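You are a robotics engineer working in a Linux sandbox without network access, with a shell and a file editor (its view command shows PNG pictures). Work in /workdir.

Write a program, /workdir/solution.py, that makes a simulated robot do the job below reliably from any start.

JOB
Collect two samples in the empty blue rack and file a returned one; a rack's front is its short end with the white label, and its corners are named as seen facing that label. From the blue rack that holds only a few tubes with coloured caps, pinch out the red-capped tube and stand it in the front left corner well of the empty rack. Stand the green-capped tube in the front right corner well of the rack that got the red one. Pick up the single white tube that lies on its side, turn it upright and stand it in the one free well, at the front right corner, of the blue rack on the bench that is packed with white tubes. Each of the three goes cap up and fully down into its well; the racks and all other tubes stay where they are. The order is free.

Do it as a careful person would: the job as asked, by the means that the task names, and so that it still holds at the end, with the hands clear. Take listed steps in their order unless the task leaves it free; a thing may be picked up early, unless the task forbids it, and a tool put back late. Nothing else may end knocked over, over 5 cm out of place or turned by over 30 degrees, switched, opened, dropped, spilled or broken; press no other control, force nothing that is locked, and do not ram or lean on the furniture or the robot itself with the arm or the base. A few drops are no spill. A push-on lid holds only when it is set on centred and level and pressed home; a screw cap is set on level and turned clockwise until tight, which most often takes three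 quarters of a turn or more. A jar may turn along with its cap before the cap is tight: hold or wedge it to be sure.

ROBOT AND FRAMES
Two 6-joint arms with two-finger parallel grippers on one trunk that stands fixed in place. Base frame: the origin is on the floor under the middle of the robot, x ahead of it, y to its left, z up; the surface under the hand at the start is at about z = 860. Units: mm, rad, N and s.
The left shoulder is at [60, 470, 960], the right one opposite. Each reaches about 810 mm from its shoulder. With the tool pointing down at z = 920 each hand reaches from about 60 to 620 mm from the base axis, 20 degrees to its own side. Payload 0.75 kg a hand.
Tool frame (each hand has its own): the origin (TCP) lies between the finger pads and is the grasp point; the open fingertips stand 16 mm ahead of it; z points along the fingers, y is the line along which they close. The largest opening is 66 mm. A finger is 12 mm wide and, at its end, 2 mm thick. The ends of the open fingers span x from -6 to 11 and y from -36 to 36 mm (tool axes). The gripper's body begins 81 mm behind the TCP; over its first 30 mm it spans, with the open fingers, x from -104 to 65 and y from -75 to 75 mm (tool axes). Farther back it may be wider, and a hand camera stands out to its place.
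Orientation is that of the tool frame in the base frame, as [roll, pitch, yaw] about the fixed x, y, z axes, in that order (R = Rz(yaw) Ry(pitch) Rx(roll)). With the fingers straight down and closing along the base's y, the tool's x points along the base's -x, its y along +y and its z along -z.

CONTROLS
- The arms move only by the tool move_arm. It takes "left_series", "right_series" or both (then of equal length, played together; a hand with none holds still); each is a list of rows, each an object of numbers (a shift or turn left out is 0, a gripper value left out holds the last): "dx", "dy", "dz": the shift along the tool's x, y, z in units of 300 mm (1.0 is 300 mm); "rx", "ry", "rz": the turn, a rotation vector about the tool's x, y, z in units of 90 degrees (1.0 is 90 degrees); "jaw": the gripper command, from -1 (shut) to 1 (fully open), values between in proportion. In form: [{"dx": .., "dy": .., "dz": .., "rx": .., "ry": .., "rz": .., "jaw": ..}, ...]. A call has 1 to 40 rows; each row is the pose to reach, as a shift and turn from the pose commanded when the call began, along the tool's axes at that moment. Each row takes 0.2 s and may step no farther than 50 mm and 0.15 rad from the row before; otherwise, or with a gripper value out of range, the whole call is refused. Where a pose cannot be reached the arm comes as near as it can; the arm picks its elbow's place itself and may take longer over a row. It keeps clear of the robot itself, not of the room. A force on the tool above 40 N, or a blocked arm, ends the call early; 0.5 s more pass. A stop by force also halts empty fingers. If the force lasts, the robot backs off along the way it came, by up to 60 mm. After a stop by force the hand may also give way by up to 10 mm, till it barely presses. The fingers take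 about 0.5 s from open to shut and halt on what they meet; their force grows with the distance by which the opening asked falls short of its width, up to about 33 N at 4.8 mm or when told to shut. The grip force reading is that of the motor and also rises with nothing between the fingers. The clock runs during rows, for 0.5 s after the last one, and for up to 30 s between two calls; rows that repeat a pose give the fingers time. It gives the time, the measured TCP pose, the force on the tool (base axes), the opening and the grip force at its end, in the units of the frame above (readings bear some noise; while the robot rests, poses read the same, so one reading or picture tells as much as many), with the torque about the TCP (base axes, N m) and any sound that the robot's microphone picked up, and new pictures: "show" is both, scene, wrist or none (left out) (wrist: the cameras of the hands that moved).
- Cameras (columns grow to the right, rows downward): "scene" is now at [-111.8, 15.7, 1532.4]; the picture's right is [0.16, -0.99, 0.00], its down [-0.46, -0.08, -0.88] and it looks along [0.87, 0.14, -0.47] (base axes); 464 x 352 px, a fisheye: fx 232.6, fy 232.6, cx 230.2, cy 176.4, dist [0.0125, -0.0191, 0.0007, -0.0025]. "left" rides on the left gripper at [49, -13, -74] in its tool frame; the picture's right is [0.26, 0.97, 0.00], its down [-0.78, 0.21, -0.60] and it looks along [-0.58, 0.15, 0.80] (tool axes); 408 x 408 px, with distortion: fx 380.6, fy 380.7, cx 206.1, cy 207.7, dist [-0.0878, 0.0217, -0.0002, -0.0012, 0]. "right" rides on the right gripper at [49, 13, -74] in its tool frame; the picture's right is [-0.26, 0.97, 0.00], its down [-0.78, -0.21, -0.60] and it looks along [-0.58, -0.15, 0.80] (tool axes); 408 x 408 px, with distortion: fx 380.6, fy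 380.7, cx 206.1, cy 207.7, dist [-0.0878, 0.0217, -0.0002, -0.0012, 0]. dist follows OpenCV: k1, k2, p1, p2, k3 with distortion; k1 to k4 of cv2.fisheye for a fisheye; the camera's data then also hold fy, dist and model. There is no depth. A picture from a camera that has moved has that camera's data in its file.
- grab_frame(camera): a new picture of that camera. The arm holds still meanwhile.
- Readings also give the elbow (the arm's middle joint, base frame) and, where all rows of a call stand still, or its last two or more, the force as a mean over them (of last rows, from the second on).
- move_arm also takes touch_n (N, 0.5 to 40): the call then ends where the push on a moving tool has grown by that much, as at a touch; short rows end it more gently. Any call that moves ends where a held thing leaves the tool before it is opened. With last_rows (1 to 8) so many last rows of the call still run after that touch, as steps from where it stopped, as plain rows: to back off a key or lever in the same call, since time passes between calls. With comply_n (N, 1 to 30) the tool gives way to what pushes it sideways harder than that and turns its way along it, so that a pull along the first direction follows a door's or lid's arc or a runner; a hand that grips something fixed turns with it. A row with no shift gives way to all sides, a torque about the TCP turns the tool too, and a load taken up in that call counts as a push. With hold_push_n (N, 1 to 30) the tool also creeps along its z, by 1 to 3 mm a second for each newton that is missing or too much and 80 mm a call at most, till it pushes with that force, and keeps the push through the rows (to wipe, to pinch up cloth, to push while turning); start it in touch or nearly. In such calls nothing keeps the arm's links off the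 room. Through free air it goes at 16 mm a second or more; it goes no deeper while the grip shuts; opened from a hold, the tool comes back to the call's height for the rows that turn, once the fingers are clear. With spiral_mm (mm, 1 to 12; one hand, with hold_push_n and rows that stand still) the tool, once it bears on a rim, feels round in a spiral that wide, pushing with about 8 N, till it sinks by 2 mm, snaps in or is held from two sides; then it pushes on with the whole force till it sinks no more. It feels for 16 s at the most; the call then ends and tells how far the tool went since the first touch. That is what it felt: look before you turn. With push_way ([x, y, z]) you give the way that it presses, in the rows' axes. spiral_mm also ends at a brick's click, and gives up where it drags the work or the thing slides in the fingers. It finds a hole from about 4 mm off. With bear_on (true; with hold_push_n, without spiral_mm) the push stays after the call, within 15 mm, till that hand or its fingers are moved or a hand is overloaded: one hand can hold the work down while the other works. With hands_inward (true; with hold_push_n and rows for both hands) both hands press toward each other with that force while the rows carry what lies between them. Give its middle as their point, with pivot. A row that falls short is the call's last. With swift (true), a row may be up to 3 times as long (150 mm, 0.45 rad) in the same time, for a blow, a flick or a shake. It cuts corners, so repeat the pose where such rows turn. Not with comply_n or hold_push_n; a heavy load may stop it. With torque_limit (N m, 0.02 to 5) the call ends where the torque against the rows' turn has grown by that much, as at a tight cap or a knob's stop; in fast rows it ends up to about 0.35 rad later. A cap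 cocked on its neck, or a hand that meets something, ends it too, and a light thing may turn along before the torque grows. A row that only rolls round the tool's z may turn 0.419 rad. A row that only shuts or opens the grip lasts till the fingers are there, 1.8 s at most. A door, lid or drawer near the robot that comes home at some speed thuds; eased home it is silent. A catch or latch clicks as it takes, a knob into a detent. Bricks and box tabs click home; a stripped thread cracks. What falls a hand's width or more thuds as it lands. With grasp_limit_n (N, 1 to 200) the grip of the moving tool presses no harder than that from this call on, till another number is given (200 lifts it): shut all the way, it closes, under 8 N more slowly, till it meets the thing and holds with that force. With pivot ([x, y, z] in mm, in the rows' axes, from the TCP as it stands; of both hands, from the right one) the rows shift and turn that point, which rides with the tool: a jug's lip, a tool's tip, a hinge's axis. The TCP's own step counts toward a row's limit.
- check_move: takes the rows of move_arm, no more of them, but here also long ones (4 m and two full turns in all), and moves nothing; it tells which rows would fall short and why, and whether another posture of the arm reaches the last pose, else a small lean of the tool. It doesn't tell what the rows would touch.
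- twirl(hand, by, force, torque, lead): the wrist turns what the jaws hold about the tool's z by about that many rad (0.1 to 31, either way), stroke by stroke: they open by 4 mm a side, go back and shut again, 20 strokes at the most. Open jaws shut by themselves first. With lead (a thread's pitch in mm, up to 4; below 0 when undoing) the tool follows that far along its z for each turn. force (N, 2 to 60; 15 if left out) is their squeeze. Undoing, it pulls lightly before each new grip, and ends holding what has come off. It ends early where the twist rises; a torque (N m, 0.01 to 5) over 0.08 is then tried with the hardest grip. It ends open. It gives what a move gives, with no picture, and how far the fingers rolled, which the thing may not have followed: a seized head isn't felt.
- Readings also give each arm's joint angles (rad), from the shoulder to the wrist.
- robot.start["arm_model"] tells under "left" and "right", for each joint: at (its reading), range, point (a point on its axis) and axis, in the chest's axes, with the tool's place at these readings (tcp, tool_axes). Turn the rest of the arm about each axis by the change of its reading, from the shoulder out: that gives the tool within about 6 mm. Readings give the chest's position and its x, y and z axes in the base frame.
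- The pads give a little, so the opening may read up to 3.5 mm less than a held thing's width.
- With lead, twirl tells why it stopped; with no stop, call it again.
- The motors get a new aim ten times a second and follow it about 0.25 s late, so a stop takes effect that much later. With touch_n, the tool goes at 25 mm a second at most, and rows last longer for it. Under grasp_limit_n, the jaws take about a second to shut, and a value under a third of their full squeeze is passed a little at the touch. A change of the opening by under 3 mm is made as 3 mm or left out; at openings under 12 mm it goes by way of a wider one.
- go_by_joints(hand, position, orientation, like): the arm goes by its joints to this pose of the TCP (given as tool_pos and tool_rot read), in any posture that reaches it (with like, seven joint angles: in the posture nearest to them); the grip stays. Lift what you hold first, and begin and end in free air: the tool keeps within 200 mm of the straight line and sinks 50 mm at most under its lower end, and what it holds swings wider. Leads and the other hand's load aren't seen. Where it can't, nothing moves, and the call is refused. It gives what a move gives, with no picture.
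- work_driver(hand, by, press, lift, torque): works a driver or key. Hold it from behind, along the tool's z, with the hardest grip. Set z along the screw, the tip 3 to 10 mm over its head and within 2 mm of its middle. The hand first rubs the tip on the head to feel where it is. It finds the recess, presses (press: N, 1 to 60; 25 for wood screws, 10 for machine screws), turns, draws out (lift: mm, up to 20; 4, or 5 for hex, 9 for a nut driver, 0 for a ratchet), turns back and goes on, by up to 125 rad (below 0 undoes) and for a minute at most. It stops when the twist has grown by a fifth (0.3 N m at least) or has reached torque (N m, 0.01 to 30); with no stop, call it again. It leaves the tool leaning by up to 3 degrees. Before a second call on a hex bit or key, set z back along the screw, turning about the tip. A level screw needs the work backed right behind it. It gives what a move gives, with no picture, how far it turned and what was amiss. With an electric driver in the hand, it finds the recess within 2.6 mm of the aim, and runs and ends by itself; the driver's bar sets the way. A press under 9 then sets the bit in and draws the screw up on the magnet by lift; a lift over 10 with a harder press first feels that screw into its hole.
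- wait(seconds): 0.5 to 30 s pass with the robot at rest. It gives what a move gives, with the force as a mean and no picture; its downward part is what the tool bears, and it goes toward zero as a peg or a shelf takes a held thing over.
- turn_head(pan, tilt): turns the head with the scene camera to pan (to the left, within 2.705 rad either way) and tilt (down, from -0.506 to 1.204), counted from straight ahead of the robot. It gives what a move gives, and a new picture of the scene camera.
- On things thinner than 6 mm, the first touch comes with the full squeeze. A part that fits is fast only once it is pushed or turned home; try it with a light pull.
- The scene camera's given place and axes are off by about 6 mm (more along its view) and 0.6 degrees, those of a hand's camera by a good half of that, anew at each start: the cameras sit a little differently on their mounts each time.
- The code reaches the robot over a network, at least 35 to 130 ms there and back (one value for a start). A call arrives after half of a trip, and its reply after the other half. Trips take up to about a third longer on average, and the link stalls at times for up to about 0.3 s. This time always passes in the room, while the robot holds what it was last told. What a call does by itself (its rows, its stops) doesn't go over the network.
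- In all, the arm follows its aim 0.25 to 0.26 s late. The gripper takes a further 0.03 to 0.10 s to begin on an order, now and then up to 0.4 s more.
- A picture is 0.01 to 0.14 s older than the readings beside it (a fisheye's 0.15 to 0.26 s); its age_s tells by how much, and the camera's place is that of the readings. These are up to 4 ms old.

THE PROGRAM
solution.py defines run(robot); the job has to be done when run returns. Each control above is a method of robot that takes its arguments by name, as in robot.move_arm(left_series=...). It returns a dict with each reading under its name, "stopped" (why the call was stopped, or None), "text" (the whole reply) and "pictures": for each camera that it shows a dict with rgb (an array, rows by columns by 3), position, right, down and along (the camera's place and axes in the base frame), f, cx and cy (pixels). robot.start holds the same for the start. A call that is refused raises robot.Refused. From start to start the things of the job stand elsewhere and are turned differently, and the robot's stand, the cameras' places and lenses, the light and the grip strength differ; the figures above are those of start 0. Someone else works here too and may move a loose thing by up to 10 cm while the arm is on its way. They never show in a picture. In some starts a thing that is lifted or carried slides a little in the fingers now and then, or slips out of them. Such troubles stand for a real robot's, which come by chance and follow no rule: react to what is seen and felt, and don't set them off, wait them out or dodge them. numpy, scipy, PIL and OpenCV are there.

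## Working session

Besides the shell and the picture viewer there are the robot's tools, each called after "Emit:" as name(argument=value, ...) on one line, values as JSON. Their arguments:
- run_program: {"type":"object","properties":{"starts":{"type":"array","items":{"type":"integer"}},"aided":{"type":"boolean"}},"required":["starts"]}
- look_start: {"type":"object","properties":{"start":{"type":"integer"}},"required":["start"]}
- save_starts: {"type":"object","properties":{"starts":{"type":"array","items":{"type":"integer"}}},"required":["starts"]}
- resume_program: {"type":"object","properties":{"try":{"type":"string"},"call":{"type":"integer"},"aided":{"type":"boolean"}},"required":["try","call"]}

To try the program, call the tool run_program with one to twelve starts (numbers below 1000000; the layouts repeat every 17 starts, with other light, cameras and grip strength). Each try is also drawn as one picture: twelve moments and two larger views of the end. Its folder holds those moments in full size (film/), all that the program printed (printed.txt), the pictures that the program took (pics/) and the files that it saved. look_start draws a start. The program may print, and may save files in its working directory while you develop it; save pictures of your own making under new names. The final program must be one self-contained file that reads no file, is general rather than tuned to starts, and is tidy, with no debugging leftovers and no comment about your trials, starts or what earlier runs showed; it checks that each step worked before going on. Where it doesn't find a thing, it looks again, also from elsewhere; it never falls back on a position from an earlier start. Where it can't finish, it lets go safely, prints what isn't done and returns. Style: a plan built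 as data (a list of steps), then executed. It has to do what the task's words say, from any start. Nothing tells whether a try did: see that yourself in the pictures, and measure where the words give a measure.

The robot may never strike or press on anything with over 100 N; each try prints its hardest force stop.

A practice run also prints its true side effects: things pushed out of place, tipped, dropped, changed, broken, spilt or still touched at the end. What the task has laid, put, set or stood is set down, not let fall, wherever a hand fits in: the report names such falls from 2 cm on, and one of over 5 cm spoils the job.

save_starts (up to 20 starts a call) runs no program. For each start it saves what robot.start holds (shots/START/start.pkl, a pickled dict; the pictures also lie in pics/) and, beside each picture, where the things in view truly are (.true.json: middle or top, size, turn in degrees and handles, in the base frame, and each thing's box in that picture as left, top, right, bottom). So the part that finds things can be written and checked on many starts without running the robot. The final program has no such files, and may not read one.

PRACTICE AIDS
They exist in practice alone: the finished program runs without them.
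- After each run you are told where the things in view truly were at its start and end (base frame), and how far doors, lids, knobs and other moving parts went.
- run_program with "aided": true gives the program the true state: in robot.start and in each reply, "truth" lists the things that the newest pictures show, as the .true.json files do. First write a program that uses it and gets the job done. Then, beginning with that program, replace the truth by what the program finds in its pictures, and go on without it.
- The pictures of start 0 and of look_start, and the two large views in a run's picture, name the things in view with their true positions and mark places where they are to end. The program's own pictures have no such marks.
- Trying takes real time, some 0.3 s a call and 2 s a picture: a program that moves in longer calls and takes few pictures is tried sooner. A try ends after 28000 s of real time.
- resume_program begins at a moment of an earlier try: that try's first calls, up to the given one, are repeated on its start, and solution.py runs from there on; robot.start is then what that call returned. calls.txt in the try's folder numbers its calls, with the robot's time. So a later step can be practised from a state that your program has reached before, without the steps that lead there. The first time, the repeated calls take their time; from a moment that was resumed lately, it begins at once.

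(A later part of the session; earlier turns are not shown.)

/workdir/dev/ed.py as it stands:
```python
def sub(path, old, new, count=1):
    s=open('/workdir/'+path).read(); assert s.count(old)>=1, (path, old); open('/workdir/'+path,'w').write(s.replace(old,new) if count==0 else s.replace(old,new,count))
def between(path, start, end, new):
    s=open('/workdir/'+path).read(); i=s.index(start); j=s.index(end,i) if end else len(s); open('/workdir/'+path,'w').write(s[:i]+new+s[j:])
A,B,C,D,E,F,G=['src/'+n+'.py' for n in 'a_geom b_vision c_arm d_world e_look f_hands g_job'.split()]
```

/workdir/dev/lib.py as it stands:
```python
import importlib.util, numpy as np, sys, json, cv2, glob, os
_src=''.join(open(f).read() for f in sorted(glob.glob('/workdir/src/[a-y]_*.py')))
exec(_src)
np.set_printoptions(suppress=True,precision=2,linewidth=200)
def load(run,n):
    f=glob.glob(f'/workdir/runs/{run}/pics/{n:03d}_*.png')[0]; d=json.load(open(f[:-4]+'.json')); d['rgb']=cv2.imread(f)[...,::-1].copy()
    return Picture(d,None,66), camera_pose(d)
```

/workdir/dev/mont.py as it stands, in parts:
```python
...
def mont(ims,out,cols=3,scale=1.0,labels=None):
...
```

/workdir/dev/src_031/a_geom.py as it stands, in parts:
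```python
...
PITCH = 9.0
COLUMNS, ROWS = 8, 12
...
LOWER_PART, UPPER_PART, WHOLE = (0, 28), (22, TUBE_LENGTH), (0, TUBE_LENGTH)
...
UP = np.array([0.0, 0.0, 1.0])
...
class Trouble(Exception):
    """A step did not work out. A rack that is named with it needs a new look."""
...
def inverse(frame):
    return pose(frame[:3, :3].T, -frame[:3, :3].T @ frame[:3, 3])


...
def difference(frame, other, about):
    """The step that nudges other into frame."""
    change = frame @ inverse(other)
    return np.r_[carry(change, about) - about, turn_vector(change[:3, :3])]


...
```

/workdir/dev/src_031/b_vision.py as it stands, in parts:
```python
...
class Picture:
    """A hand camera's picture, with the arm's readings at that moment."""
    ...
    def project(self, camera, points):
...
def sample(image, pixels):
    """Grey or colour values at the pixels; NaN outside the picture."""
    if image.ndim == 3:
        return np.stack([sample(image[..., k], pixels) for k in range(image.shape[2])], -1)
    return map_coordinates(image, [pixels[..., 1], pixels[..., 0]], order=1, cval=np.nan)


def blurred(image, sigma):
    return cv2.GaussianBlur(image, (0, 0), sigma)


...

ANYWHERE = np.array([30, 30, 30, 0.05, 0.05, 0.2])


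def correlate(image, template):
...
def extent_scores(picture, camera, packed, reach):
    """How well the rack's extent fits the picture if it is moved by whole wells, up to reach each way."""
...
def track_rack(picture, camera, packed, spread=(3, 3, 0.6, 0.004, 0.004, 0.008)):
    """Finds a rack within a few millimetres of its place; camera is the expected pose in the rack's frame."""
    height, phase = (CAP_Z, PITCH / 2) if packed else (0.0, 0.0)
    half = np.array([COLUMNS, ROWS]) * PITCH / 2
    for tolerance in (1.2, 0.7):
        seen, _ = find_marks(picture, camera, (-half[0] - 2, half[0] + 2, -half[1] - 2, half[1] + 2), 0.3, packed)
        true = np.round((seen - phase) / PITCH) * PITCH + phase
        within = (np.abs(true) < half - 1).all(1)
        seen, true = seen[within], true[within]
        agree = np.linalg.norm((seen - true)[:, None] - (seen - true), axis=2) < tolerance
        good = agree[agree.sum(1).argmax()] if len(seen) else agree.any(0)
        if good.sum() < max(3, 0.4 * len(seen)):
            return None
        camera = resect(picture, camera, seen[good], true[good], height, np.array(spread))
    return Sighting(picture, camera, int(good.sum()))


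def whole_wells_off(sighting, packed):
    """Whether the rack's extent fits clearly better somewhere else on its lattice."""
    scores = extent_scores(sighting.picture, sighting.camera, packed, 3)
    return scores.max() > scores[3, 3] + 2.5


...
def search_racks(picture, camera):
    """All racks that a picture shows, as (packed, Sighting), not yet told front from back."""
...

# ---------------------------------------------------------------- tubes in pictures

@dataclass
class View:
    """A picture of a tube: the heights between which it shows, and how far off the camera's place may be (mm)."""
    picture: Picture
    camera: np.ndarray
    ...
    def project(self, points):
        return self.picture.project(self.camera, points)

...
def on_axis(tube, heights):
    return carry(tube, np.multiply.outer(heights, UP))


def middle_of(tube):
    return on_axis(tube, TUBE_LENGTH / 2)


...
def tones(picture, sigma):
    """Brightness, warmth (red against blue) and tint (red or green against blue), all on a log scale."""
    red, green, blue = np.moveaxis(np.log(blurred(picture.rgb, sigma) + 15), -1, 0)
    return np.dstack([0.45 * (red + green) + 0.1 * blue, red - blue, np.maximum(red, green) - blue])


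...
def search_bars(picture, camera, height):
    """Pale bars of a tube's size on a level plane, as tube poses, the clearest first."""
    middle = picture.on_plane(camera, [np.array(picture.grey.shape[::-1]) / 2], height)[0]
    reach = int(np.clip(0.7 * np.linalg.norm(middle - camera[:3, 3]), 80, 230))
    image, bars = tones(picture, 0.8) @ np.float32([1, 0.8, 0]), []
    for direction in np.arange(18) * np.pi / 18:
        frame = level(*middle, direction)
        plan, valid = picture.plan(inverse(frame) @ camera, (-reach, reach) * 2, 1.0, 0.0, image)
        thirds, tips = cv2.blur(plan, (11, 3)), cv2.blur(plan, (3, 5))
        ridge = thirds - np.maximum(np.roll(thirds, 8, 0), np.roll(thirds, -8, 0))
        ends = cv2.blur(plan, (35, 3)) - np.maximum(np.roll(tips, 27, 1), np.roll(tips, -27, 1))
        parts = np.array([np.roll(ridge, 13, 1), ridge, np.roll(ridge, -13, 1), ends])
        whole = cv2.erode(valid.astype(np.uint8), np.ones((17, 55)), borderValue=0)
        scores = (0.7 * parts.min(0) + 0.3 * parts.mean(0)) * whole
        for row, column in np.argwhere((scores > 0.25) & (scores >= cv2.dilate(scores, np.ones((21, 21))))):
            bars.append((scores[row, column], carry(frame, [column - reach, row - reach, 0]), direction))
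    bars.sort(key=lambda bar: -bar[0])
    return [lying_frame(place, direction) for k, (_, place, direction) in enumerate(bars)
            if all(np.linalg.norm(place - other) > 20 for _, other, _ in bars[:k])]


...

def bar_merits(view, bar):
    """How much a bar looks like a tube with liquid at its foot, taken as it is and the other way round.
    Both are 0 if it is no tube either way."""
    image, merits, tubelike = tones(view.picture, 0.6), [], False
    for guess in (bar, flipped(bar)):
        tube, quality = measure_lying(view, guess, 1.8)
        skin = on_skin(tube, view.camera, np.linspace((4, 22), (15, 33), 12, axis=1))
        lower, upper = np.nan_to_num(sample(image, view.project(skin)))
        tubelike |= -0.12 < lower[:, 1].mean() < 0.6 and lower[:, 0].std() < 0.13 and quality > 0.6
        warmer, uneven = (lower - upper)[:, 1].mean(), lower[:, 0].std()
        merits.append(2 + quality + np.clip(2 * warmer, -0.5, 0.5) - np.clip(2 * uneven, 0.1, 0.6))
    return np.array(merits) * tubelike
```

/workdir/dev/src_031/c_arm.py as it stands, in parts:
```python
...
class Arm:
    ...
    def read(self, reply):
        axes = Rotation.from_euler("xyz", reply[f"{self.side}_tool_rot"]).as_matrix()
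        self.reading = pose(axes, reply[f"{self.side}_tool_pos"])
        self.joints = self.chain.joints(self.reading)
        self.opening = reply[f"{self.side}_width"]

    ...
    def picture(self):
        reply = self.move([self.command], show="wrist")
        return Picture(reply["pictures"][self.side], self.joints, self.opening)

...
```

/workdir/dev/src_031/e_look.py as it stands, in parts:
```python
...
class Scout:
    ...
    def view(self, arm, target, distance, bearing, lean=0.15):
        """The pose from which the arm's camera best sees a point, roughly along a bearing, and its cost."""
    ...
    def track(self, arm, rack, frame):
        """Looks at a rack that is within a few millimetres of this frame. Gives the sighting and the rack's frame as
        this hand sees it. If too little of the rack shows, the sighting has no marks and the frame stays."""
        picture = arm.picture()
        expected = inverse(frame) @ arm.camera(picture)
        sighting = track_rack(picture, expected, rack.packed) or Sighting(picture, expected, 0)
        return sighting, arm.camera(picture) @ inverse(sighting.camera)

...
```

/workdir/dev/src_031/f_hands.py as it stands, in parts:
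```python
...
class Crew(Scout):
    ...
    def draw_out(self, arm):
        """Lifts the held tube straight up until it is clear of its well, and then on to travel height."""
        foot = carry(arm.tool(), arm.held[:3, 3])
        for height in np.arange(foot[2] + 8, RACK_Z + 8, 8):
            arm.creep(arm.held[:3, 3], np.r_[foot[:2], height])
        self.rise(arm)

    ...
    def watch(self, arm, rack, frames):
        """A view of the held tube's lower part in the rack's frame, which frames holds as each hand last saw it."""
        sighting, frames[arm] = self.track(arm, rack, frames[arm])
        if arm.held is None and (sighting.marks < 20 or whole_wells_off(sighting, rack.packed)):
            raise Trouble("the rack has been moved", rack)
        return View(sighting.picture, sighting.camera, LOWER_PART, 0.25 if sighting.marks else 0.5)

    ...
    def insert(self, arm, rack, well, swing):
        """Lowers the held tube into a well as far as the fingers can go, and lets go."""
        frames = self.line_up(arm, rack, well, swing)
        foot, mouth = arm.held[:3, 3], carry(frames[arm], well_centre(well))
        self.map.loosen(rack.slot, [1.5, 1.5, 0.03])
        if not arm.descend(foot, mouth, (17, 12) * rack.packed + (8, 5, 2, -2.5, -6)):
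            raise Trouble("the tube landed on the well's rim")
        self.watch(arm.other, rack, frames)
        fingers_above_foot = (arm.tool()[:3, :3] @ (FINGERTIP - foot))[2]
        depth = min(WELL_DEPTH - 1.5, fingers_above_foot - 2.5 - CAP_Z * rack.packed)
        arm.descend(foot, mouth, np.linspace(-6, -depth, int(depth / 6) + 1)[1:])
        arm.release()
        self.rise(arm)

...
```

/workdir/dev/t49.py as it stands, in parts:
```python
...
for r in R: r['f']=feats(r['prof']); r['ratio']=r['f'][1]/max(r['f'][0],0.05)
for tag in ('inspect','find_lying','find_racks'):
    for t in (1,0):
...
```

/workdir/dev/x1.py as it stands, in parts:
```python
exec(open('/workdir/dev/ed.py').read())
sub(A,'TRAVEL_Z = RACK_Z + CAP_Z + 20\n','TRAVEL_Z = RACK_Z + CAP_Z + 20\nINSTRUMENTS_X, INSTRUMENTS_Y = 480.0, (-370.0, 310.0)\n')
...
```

View /workdir/dev/m.png

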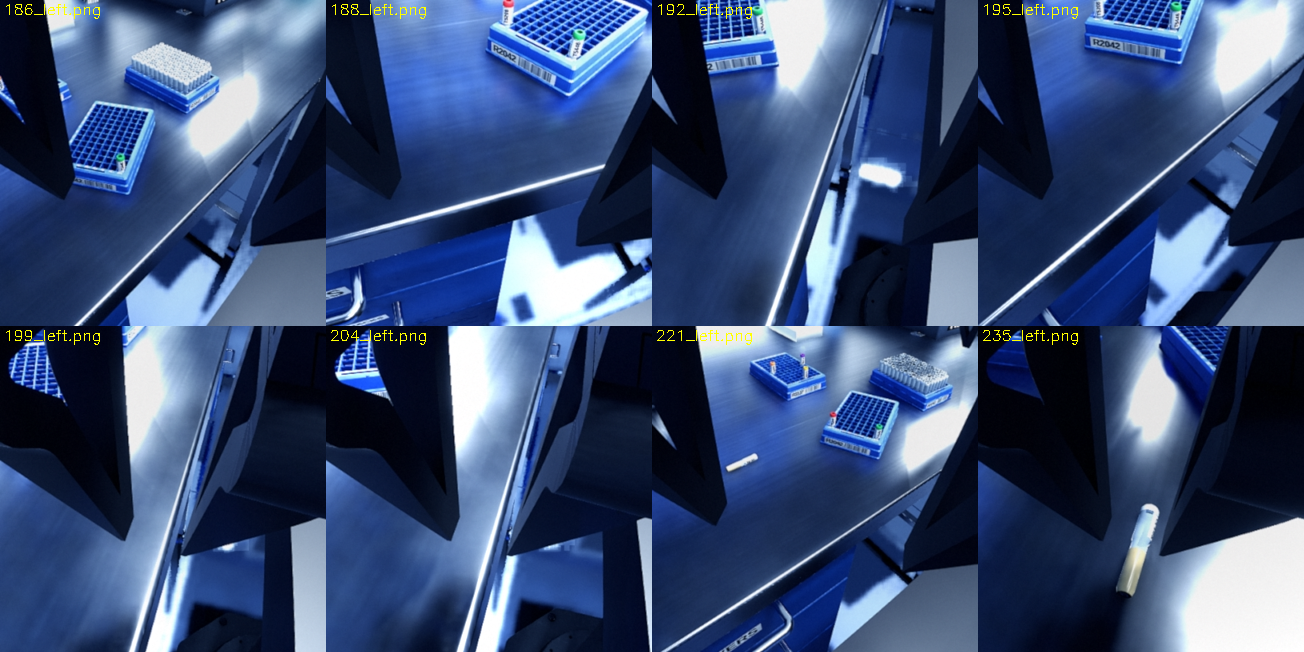

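```bash
cd /workdir; sed -i "s/for tag in ('inspect','find_lying','find_racks')/for tag in ()/" dev/t49.py; python3 dev/t49.py
```

```text
[(186, array([241.48, 127.61, 863.8 ]), np.float64(0.74), (np.float32(1.2464476), np.float32(0.33492887), np.float32(0.039651677))), (188, array([245.95, 142.97, 863.8 ]), np.float64(0.72), (np.float32(1.5935303), np.float32(0.15050678), np.float32(0.10016127))), (188, array([248.03, 113.89, 863.8 ]), np.float64(0.64), (np.float32(1.350295), np.float32(0.33614907), np.float32(0.2761694))), (192, array([253.99, 133.24, 863.8 ]), np.float64(0.62), (np.float32(0.41852558), np.float32(-0.03947089), np.float32(-1.7179888))), (195, array([248.34, 170.76, 863.8 ]), np.float64(0.7), (np.float32(1.536138), np.float32(0.35770544), np.float32(0.29362667)))]
57
[('029_start2', 112, array([204., 116.])), ('029_start2', 108, array([204., 122.])), ('030_start11', 35, array([384.,  40.])), ('029_start2', 60, array([212., 382.])), ('029_start1', 63, array([203., 359.])), ('027_start7', 63, array([469., -15.])), ('029_start1', 148, array([455., -13.])), ('030_start11', 45, array([380.,  51.])), ('029_start1', 63, array([203., 383.])), ('029_start1', 147, array([456.,  -9.])), ('029_start2', 83, array([203., 257.])), ('030_start10', 42, array([356.,  12.]))]
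```

View /workdir/dev/m.png

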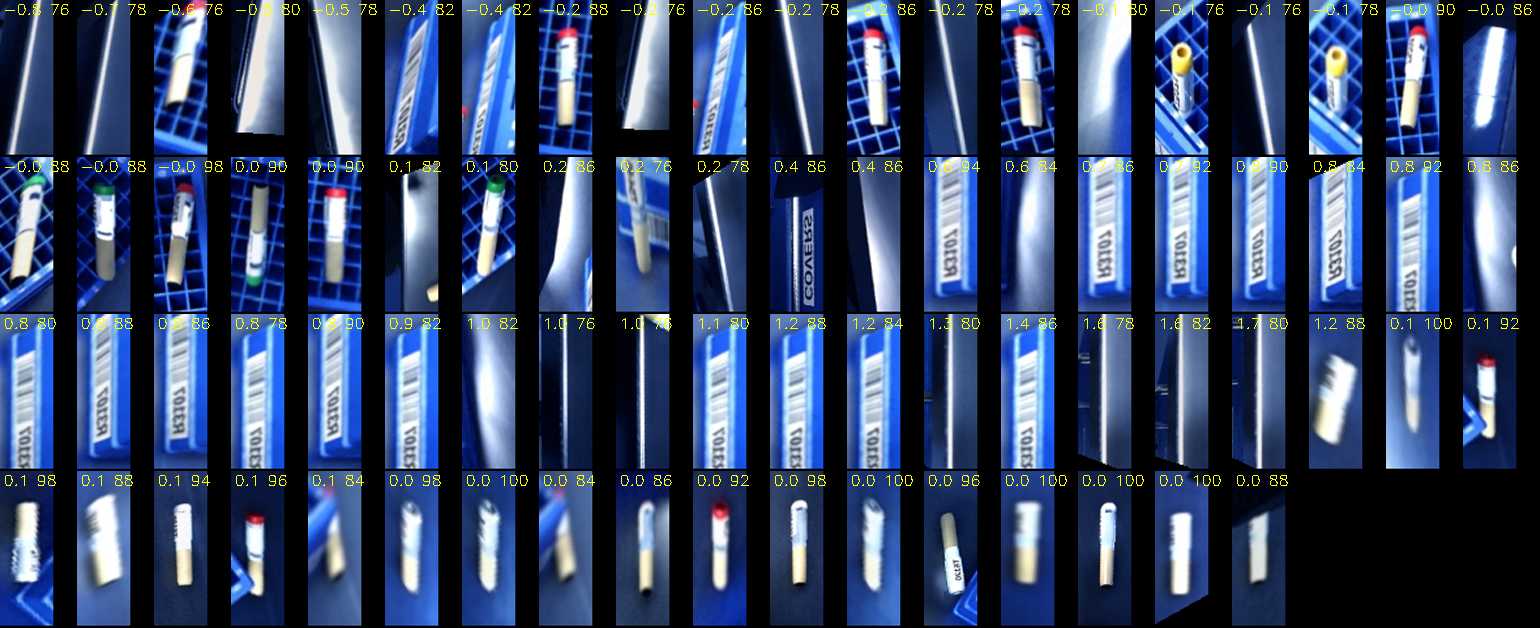

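```bash
cd /workdir; cat > dev/t49.py <<'E'
import pickle,numpy as np,cv2,sys,warnings
warnings.simplefilter('ignore')
sys.path.insert(0,'/workdir/dev'); from mont import mont
np.set_printoptions(suppress=True,precision=2,linewidth=200)
R=pickle.load(open('/workdir/dev/bars.pkl','rb'))
def f1(P):   # brightest line past the ends against the body, over the flanks
    body=np.nanmean(P[24:59,11:14]); flank=np.nanmedian(P[24:59][:,[3,4,20,21]])
    past=np.nanmax([np.nanmean(P[s,6:19],0) for s in (np.s_[10:14],np.s_[69:73])])
    return (past-flank)/max(body-flank,0.05)
def f2(P):
    body=np.nanmean(P[24:59,11:14]); flank=np.nanmedian(P[24:59][:,[3,4,20,21]])
    past=np.nanmax([np.nanmean(P[s,6:19],0) for s in (np.s_[10:14],np.s_[69:73])])
    return past-body
for r in R:
    c=r['cut'].astype(float); r['onrack']=np.median(c[:,:,2]/(c[:,:,0]+5))>4 and False
for name,f in (('f1',f1),('f2',f2)):
  for key in ('prof','prof2'):
    for r in R: r[name+key]=f(r[key])
    for near in (1,0):
        for t in (1,0):
            a=np.array([r[name+key] for r in R if r['true']==t and (r['tag']=='inspect')==near])
            print(name,key,'near' if near else 'far',t,len(a),np.nanpercentile(a,[5,25,50,75,90,95,98,99,100]))
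print([(r['i'],round(float(r['f1prof']),2),round(float(r['f2prof']),2)) for r in R if r['run']=='031_start42'])
K='f1prof'
F=[r for r in R if not r['true'] and r['q']>=0.7 and r['tag']=='inspect']; F.sort(key=lambda r:r[K]); print(len(F))
T=[r for r in R if r['true']]; T.sort(key=lambda r:-r[K])
S=F[:40]+T[:20]
mont([np.pad(r['cut'][...,::-1],((0,2),(0,18),(0,0))) for r in S],'/workdir/dev/m.png',20,1.3,['%.2f %d'%(r[K],r['q']*100) for r in S])
E
python3 dev/t49.py
```

```text
f1 prof near 1 227 [0.01 0.06 0.09 0.17 0.37 0.49 0.82 0.88 1.29]
f1 prof near 0 200 [0.32 0.91 1.09 1.38 1.53 1.66 2.04 2.05 2.29]
f1 prof far 1 156 [-0.04  0.01  0.06  0.16  0.35  0.44  0.51  0.56  0.57]
f1 prof far 0 287 [-0.05  0.55  0.77  1.29  1.46  1.51  1.58  1.63  1.83]
f1 prof2 near 1 227 [0.   0.04 0.09 0.17 0.37 0.44 0.57 0.6  1.12]
f1 prof2 near 0 200 [0.43 0.84 1.1  1.23 1.31 1.44 1.61 1.81 1.98]
f1 prof2 far 1 156 [-0.03  0.02  0.06  0.15  0.26  0.4   0.46  0.5   0.64]
f1 prof2 far 0 287 [-0.02  0.56  0.76  1.19  1.35  1.5   1.62  1.66  1.81]
f2 prof near 1 227 [-2.35 -2.13 -1.98 -1.69 -1.13 -0.97 -0.38 -0.24  0.41]
f2 prof near 0 200 [-1.85 -0.22  0.15  0.62  0.9   1.01  1.19  1.5   2.07]
f2 prof far 1 156 [-2.53 -2.17 -2.02 -1.69 -1.38 -0.95 -0.72 -0.57 -0.52]
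f2 prof far 0 287 [-1.82 -1.07 -0.46  0.45  0.73  0.83  0.92  0.97  1.23]
f2 prof2 near 1 227 [-2.33 -2.14 -1.98 -1.73 -1.19 -1.1  -0.84 -0.62  0.2 ]
f2 prof2 near 0 200 [-1.59 -0.29  0.2   0.45  0.61  0.73  0.87  1.3   1.84]
f2 prof2 far 1 156 [-2.71 -2.18 -2.03 -1.71 -1.36 -0.99 -0.72 -0.63 -0.48]
f2 prof2 far 0 287 [-1.83 -1.04 -0.56  0.3   0.57  0.78  0.94  1.04  1.11]
[(186, 1.28, 0.51), (188, 1.27, 0.49), (188, 1.37, 0.6), (192, 1.92, 0.58), (195, 1.39, 0.75)]
110
```

View /workdir/dev/m.png

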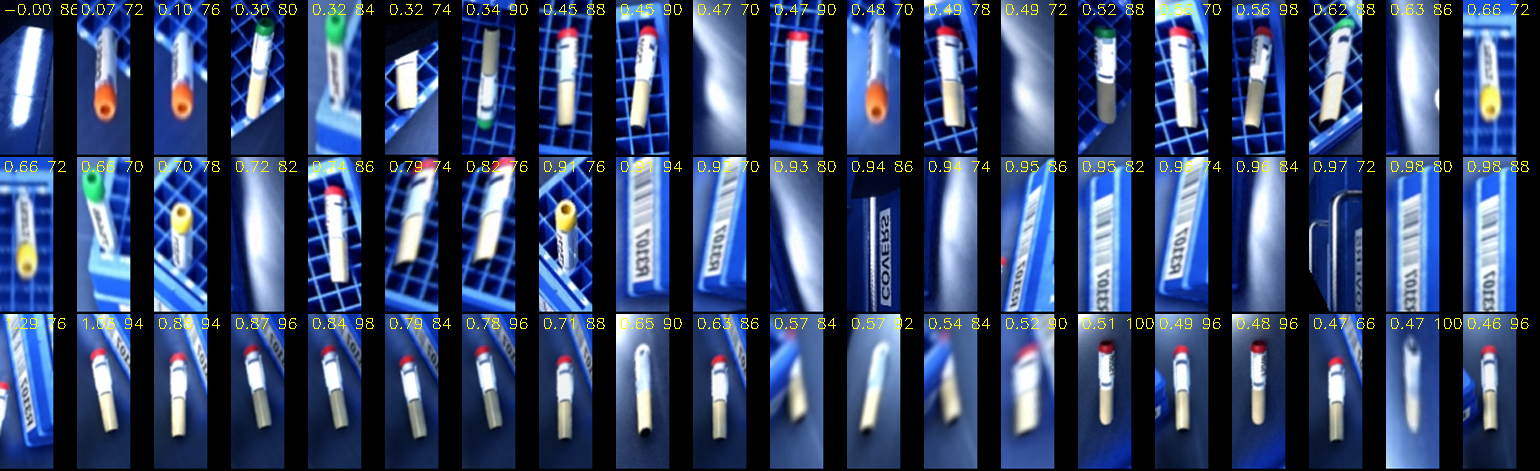

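```bash
cd /workdir; python3 - <<'E'
exec(open('dev/ed.py').read())
sub(B,'''def bar_merits(view, bar):''','''def stops_at_ends(view, image, tube):
    """Whether a pale bar ends where this lying tube does, unlike a label or the gleam along an edge."""
    across = np.outer(np.arange(-9, 10), np.cross(tube[:3, 2], UP))
    points = [on_axis(tube, np.linspace(*span, 8))[:, None] + across for span in ((4, 38), (-10, -7), (49, 52))]
    body, *beyond = np.nan_to_num(sample(image, view.project(points)) @ PALENESS).mean(1)
    ground = np.median(body[[0, 1, -2, -1]])
    return np.array(beyond)[:, 3:-3].max() - ground < 0.75 * (body[8:11].mean() - ground)


def bar_merits(view, bar):''')
sub(B,'''        tubelike |= -0.12 < lower[:, 1].mean() < 0.6 and lower[:, 0].std() < 0.13 and quality > 0.6
        warmer, uneven = (lower - upper)[:, 1].mean(), lower[:, 0].std()
''','''        warmer, uneven = (lower - upper)[:, 1].mean(), lower[:, 0].std()
        liquid = -0.12 < lower[:, 1].mean() < 0.6 and uneven < 0.13
        tubelike |= liquid and quality > 0.6 and stops_at_ends(view, image, tube)
''')
sub(B,'tones(picture, 0.8) @ np.float32([1, 0.8, 0]), []','tones(picture, 0.8) @ PALENESS, []')
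sub(B,'''# ---------------------------------------------------------------- tubes in pictures

''','''# ---------------------------------------------------------------- tubes in pictures

PALENESS = np.float32([1, 0.8, 0])


''')
sub(B,'''    half = np.array([COLUMNS, ROWS]) * PITCH / 2
    for tolerance''','''    half, blue = np.array([COLUMNS, ROWS]) * PITCH / 2, blurred(picture.rgb[..., 2], 3)
    for tolerance''')
sub(B,'''        within = (np.abs(true) < half - 1).all(1)
''','''        uncovered = sample(blue, picture.project(camera, np.c_[seen, np.full(len(seen), height)])) > HAND_DARKNESS
        within = (np.abs(true) < half - 1).all(1) & uncovered
''')
sub(B,'''ANYWHERE = np.array([30, 30, 30, 0.05, 0.05, 0.2])
''','''ANYWHERE = np.array([30, 30, 30, 0.05, 0.05, 0.2])
HAND_DARKNESS = 40
''')
sub(F,'''        self.watch(arm.other, rack, frames)
        fingers_above_foot''','''        sighting, _ = self.track(arm.other, rack, frames[arm.other])
        if sighting.marks < 6 or whole_wells_off(sighting, rack.packed):
            self.draw_out(arm)
            raise Trouble("the rack is not seen around the tube", rack)
        fingers_above_foot''')
E
cat > dev/t50.py <<'E'
exec(open('/workdir/dev/lib.py').read())
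for first,rest in ((134,(136,146,154)),(172,(173,183,190)),(208,(209,219,226))):
    p,c=load('031_start51',first)
    S=[s for k,s in search_racks(p,c) if not k]; s=max(S,key=lambda s:s.marks); frame=c@inverse(s.camera)
    for n in rest:
        p,c=load('031_start51',n); cam=inverse(frame)@c; r=track_rack(p,cam,False)
        if not r: print(n,None); continue
        sc=extent_scores(p,r.camera,False,3); print(n,r.marks,'best-here %.1f here %.1f'%(sc.max()-sc[3,3],sc[3,3]),difference(r.camera,cam,np.zeros(3))[:3])
        frame=c@inverse(r.camera)
for n in (186,188,192,195,221,224,227):
    p,c=load('031_start42',n); v=View(p,c,WHOLE)
    print(n,[(middle_of(b)[:2].round(),bar_merits(v,b)) for b in search_bars(p,c,863.8)[:8] if bar_merits(v,b).any()])
E
python3 dev/t50.py
```

```text
136 77 best-here 0.0 here 60.5 [-0.03  0.14 -0.1 ]
146 40 best-here 0.0 here 29.6 [-0.96  0.69 -0.92]
154 16 best-here 0.0 here 8.5 [-0.23 -0.75 -0.36]
173 77 best-here 0.0 here 69.7 [ 0.47 -0.18  0.38]
183 51 best-here 0.0 here 37.3 [-0.75  0.44 -0.76]
190 12 best-here 1.9 here 8.4 [ 0.07 -0.13 -0.05]
209 77 best-here 0.0 here 66.2 [ 0.   -0.13 -0.02]
219 43 best-here 0.0 here 26.8 [ 0.55 -0.78 -0.77]
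226 31 best-here 0.0 here 16.1 [-0.54  0.31  0.61]
186 []
188 []
192 []
195 []
221 [(array([382., 210.]), array([2.66, 2.86]))]
224 [(array([404., 190.]), array([2.6, 2.8]))]
227 [(array([408., 190.]), array([2.48, 2.87]))]
```

```bash
cd /workdir; python3 - <<'E'
exec(open('dev/ed.py').read())
sub(B,'''    """Whether the rack's extent fits clearly better somewhere else on its lattice."""
    scores = extent_scores(sighting.picture, sighting.camera, packed, 3)
    return scores.max() > scores[3, 3] + 2.5
''','''    """Whether much of the rack shows and its extent fits clearly better somewhere else on its lattice."""
    scores = extent_scores(sighting.picture, sighting.camera, packed, 3)
    return sighting.marks >= 20 and scores.max() > scores[3, 3] + 2.5
''')
E
cat > dev/t51.py <<'E'
exec(open('/workdir/dev/lib.py').read())
import pickle
from multiprocessing import Pool
cv2.setNumThreads(1)
def unpack(d):
    p=Picture.__new__(Picture); p.__dict__.update(d); p.rgb=d['rgb'].astype(np.float32); p.grey=cv2.cvtColor(p.rgb,cv2.COLOR_RGB2GRAY); return p
def work(d):
    out=[]; L=pickle.load(open(d+'/pics.pkl','rb'))
    for i,l in enumerate(L):
        if l['tag']!='inspect': continue
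        T=[np.array(t.get('centre',t.get('middle',[0,0,0])),float) for k in L[max(0,i-2):i+3] for t in k['truth'] if 'tube' in t['name'] and 'rack' not in t['name'] and 'reader' not in t['name']]
        T=[t for t in T if t[2]<870 or 887<t[2]<892]
        for t in l['traces']:
            m=middle_of(t['tube'])
            if t['quality']>0.75:
                v=View(unpack(l['pic']),t['camera'],WHOLE)
                out.append((d.split('/')[-1],i,any(np.linalg.norm(m-x)<8 for x in T),m[2]>880,bool(stops_at_ends(v,tones(v.picture,0.6),t['tube']))))
    return out
if __name__=='__main__':
    D=sorted(glob.glob('/workdir/runs/02[789]_*')+glob.glob('/workdir/runs/03[02]_*'))
    with Pool(2) as p: R=sum(p.map(work,D,1),[])
    for true in (1,0):
        for up in (0,1):
            pics={}
            for r in R:
                if r[2]==true and r[3]==up: pics[r[:2]]=pics.get(r[:2],False) or r[4]
            print('true',true,'on rack',up,len(pics),'pass',sum(pics.values()),[k for k,v in pics.items() if not v][:12] if true else '')
E
time OMP_NUM_THREADS=1 python3 dev/t51.py
```

```text
true 1 on rack 0 211 pass 211 []
true 1 on rack 1 12 pass 8 [('030_start10', 33), ('030_start10', 34), ('030_start10', 41), ('030_start10', 42)]
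true 0 on rack 0 168 pass 52 
true 0 on rack 1 85 pass 33 
real	0m5.132s
user	0m5.034s
sys	0m3.878s
```

```bash
cd /workdir; cat > dev/t52.py <<'E'
exec(open('/workdir/dev/lib.py').read())
import pickle
sys.path.insert(0,'/workdir/dev'); from mont import mont
def unpack(d):
    p=Picture.__new__(Picture); p.__dict__.update(d); p.rgb=d['rgb'].astype(np.float32); p.grey=cv2.cvtColor(p.rgb,cv2.COLOR_RGB2GRAY); return p
def ratio(view,image,tube,W=PALENESS):
    across = np.outer(np.arange(-9, 10), np.cross(tube[:3, 2], UP))
    points = [on_axis(tube, np.linspace(*span, 8))[:, None] + across for span in ((4, 38), (-10, -7), (49, 52))]
    body, *beyond = np.nan_to_num(sample(image, view.project(points)) @ W).mean(1)
    ground = np.median(body[[0, 1, -2, -1]])
    return (np.array(beyond)[:, 3:-3].max() - ground)/max(0.05,body[8:11].mean() - ground)
def cut(view,bar):
    h=np.arange(-20,63.,.7); side=np.cross(bar[:3,2],UP); P=on_axis(bar,h)[:,None]+np.arange(-14,14.1,.7)[:,None]*side
    return np.nan_to_num(sample(view.picture.rgb,view.project(P))).astype(np.uint8)
R={}
for d in sorted(glob.glob('/workdir/runs/02[789]_*')+glob.glob('/workdir/runs/03[02]_*')):
    L=pickle.load(open(d+'/pics.pkl','rb'))
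    for i,l in enumerate(L):
        if l['tag']!='inspect': continue
        T=[np.array(t.get('centre',t.get('middle',[0,0,0])),float) for k in L[max(0,i-2):i+3] for t in k['truth'] if 'tube' in t['name'] and 'rack' not in t['name'] and 'reader' not in t['name']]
        T=[t for t in T if t[2]<870 or 887<t[2]<892]
        for t in l['traces']:
            m=middle_of(t['tube'])
            if t['quality']>0.75:
                v=View(unpack(l['pic']),t['camera'],WHOLE); im=tones(v.picture,0.6); k=(d[-11:],i,any(np.linalg.norm(m-x)<8 for x in T),bool(m[2]>880))
                r=[ratio(v,im,t['tube'],W) for W in (PALENESS,np.array([1,1.5,0]))]
                if k not in R or r[0]<R[k][0][0]: R[k]=(r,cut(v,t['tube']),t['quality'])
for j in (0,1):
    print(np.array(sorted(v[0][j] for k,v in R.items() if k[2] and k[3])),np.array(sorted(v[0][j] for k,v in R.items() if k[2] and not k[3]))[-6:],[np.mean([v[0][j]<t for k,v in R.items() if not k[2]]).round(2) for t in (.6,.75,.85,.95)])
S=[v for k,v in R.items() if k[2] and k[3]]+sorted([v for k,v in R.items() if not k[2] and v[0][0]<0.95 and v[2]>=0.8],key=lambda v:-v[0][0])[:68]
mont([np.pad(v[1][...,::-1],((0,2),(0,18),(0,0))) for v in S],'/workdir/dev/m.png',20,1.3,['%.2f %d'%(v[0][0],v[2]*100) for v in S])
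E
python3 dev/t52.py
```

```text
[0.37 0.43 0.43 0.46 0.48 0.5  0.57 0.69 0.76 0.84 0.88 0.9 ] [0.5  0.51 0.55 0.55 0.59 0.61] [np.float64(0.27), np.float64(0.34), np.float64(0.39), np.float64(0.47)]
[0.32 0.37 0.39 0.41 0.41 0.42 0.52 0.66 0.74 0.82 0.85 0.88] [0.48 0.49 0.53 0.53 0.56 0.56] [np.float64(0.27), np.float64(0.34), np.float64(0.4), np.float64(0.46)]
```

View /workdir/dev/m.png

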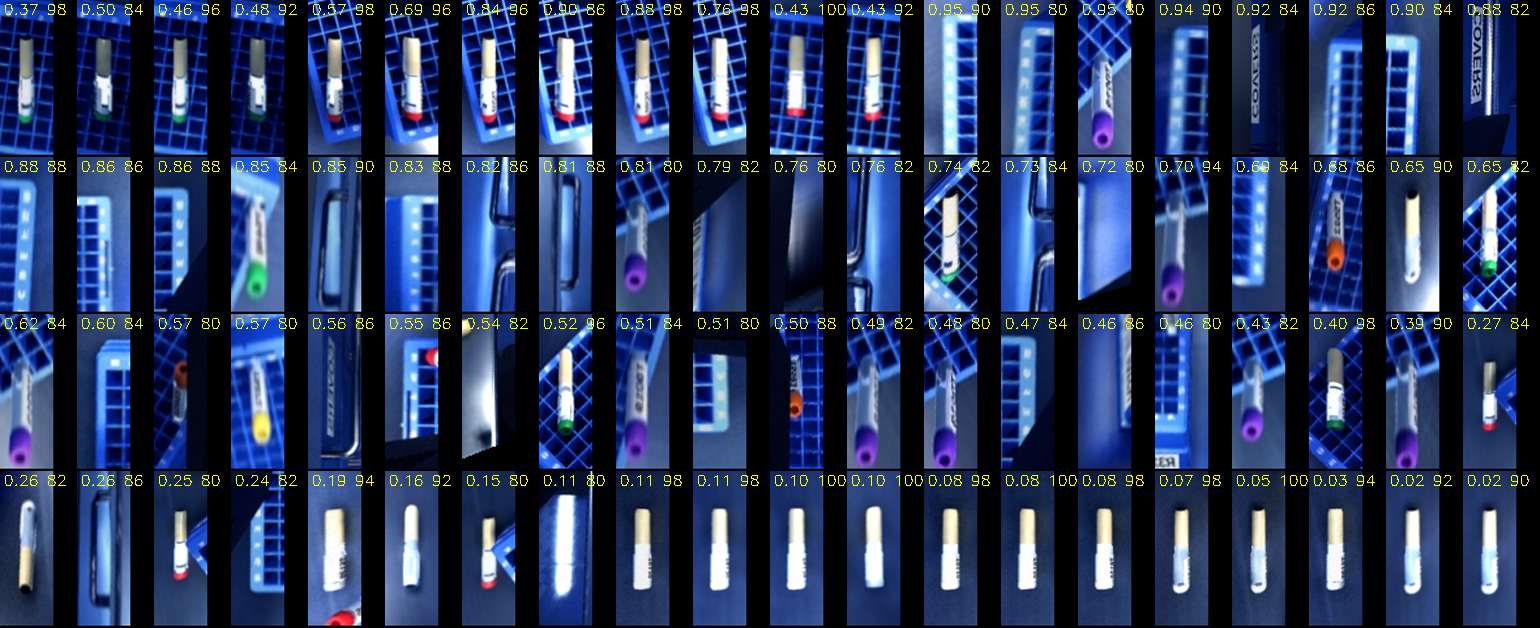

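```bash
cd /workdir; sed -i 's/- ground < 0.75 \* (body/- ground < 0.9 * (body/' src/b_vision.py; grep -n "0.9 \* (body" src/b_vision.py; dev/mk.sh dev/dbg.py; cat dev/sm.py | head -40
```

```text
622:    return np.array(beyond)[:, 3:-3].max() - ground < 0.9 * (body[8:11].mean() - ground)
import sys,glob,pickle,re,numpy as np
for d in sorted(glob.glob('/workdir/runs/%s_*'%sys.argv[1]),key=lambda d:int(d.split('start')[1])):
    L=pickle.load(open(d+'/pics.pkl','rb')); T={}
    for l in L:
        for t in l['truth']: T[t['name']]=t
    out=[]
    for a,b,z in (('red capped tube','empty rack well a1',881),('green capped tube','empty rack well h1',881),('stray tube','full rack well h1',883)):
        if a in T and b in T:
            e=np.array(T[a]['centre'])-[*T[b]['top'][:2],z]; out.append('ok' if np.abs(e[:2]).max()<2.1 and abs(e[2])<.6 and T[a]['tilt']<6 else 'BAD%s t%s'%(e,T[a]['tilt']))
        else: out.append('?')
    log=open(d+'/log.txt').read().split('\n')
    cnt=lambda s: sum(s in x and '->' not in x and 'RAISED' not in x for x in log)
    moved=[re.sub(' +',' ',x) for x in log if 'TRUTH' in x and np.linalg.norm(np.diff(np.array(re.findall(r'-?\d+\.',x.split('TRUTH')[1]),float)[-6:].reshape(2,3),axis=0)[0,:2])>8]
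    print(d.split('/')[-1],out,'pics',len(L),'press',cnt('press_home('),'inspect',cnt('inspect('),'refind',cnt('refind('),'STOP',cnt('STOPPED'),'LAG',cnt('LAG'),'surprise',cnt('surprise'),moved[:3])
```

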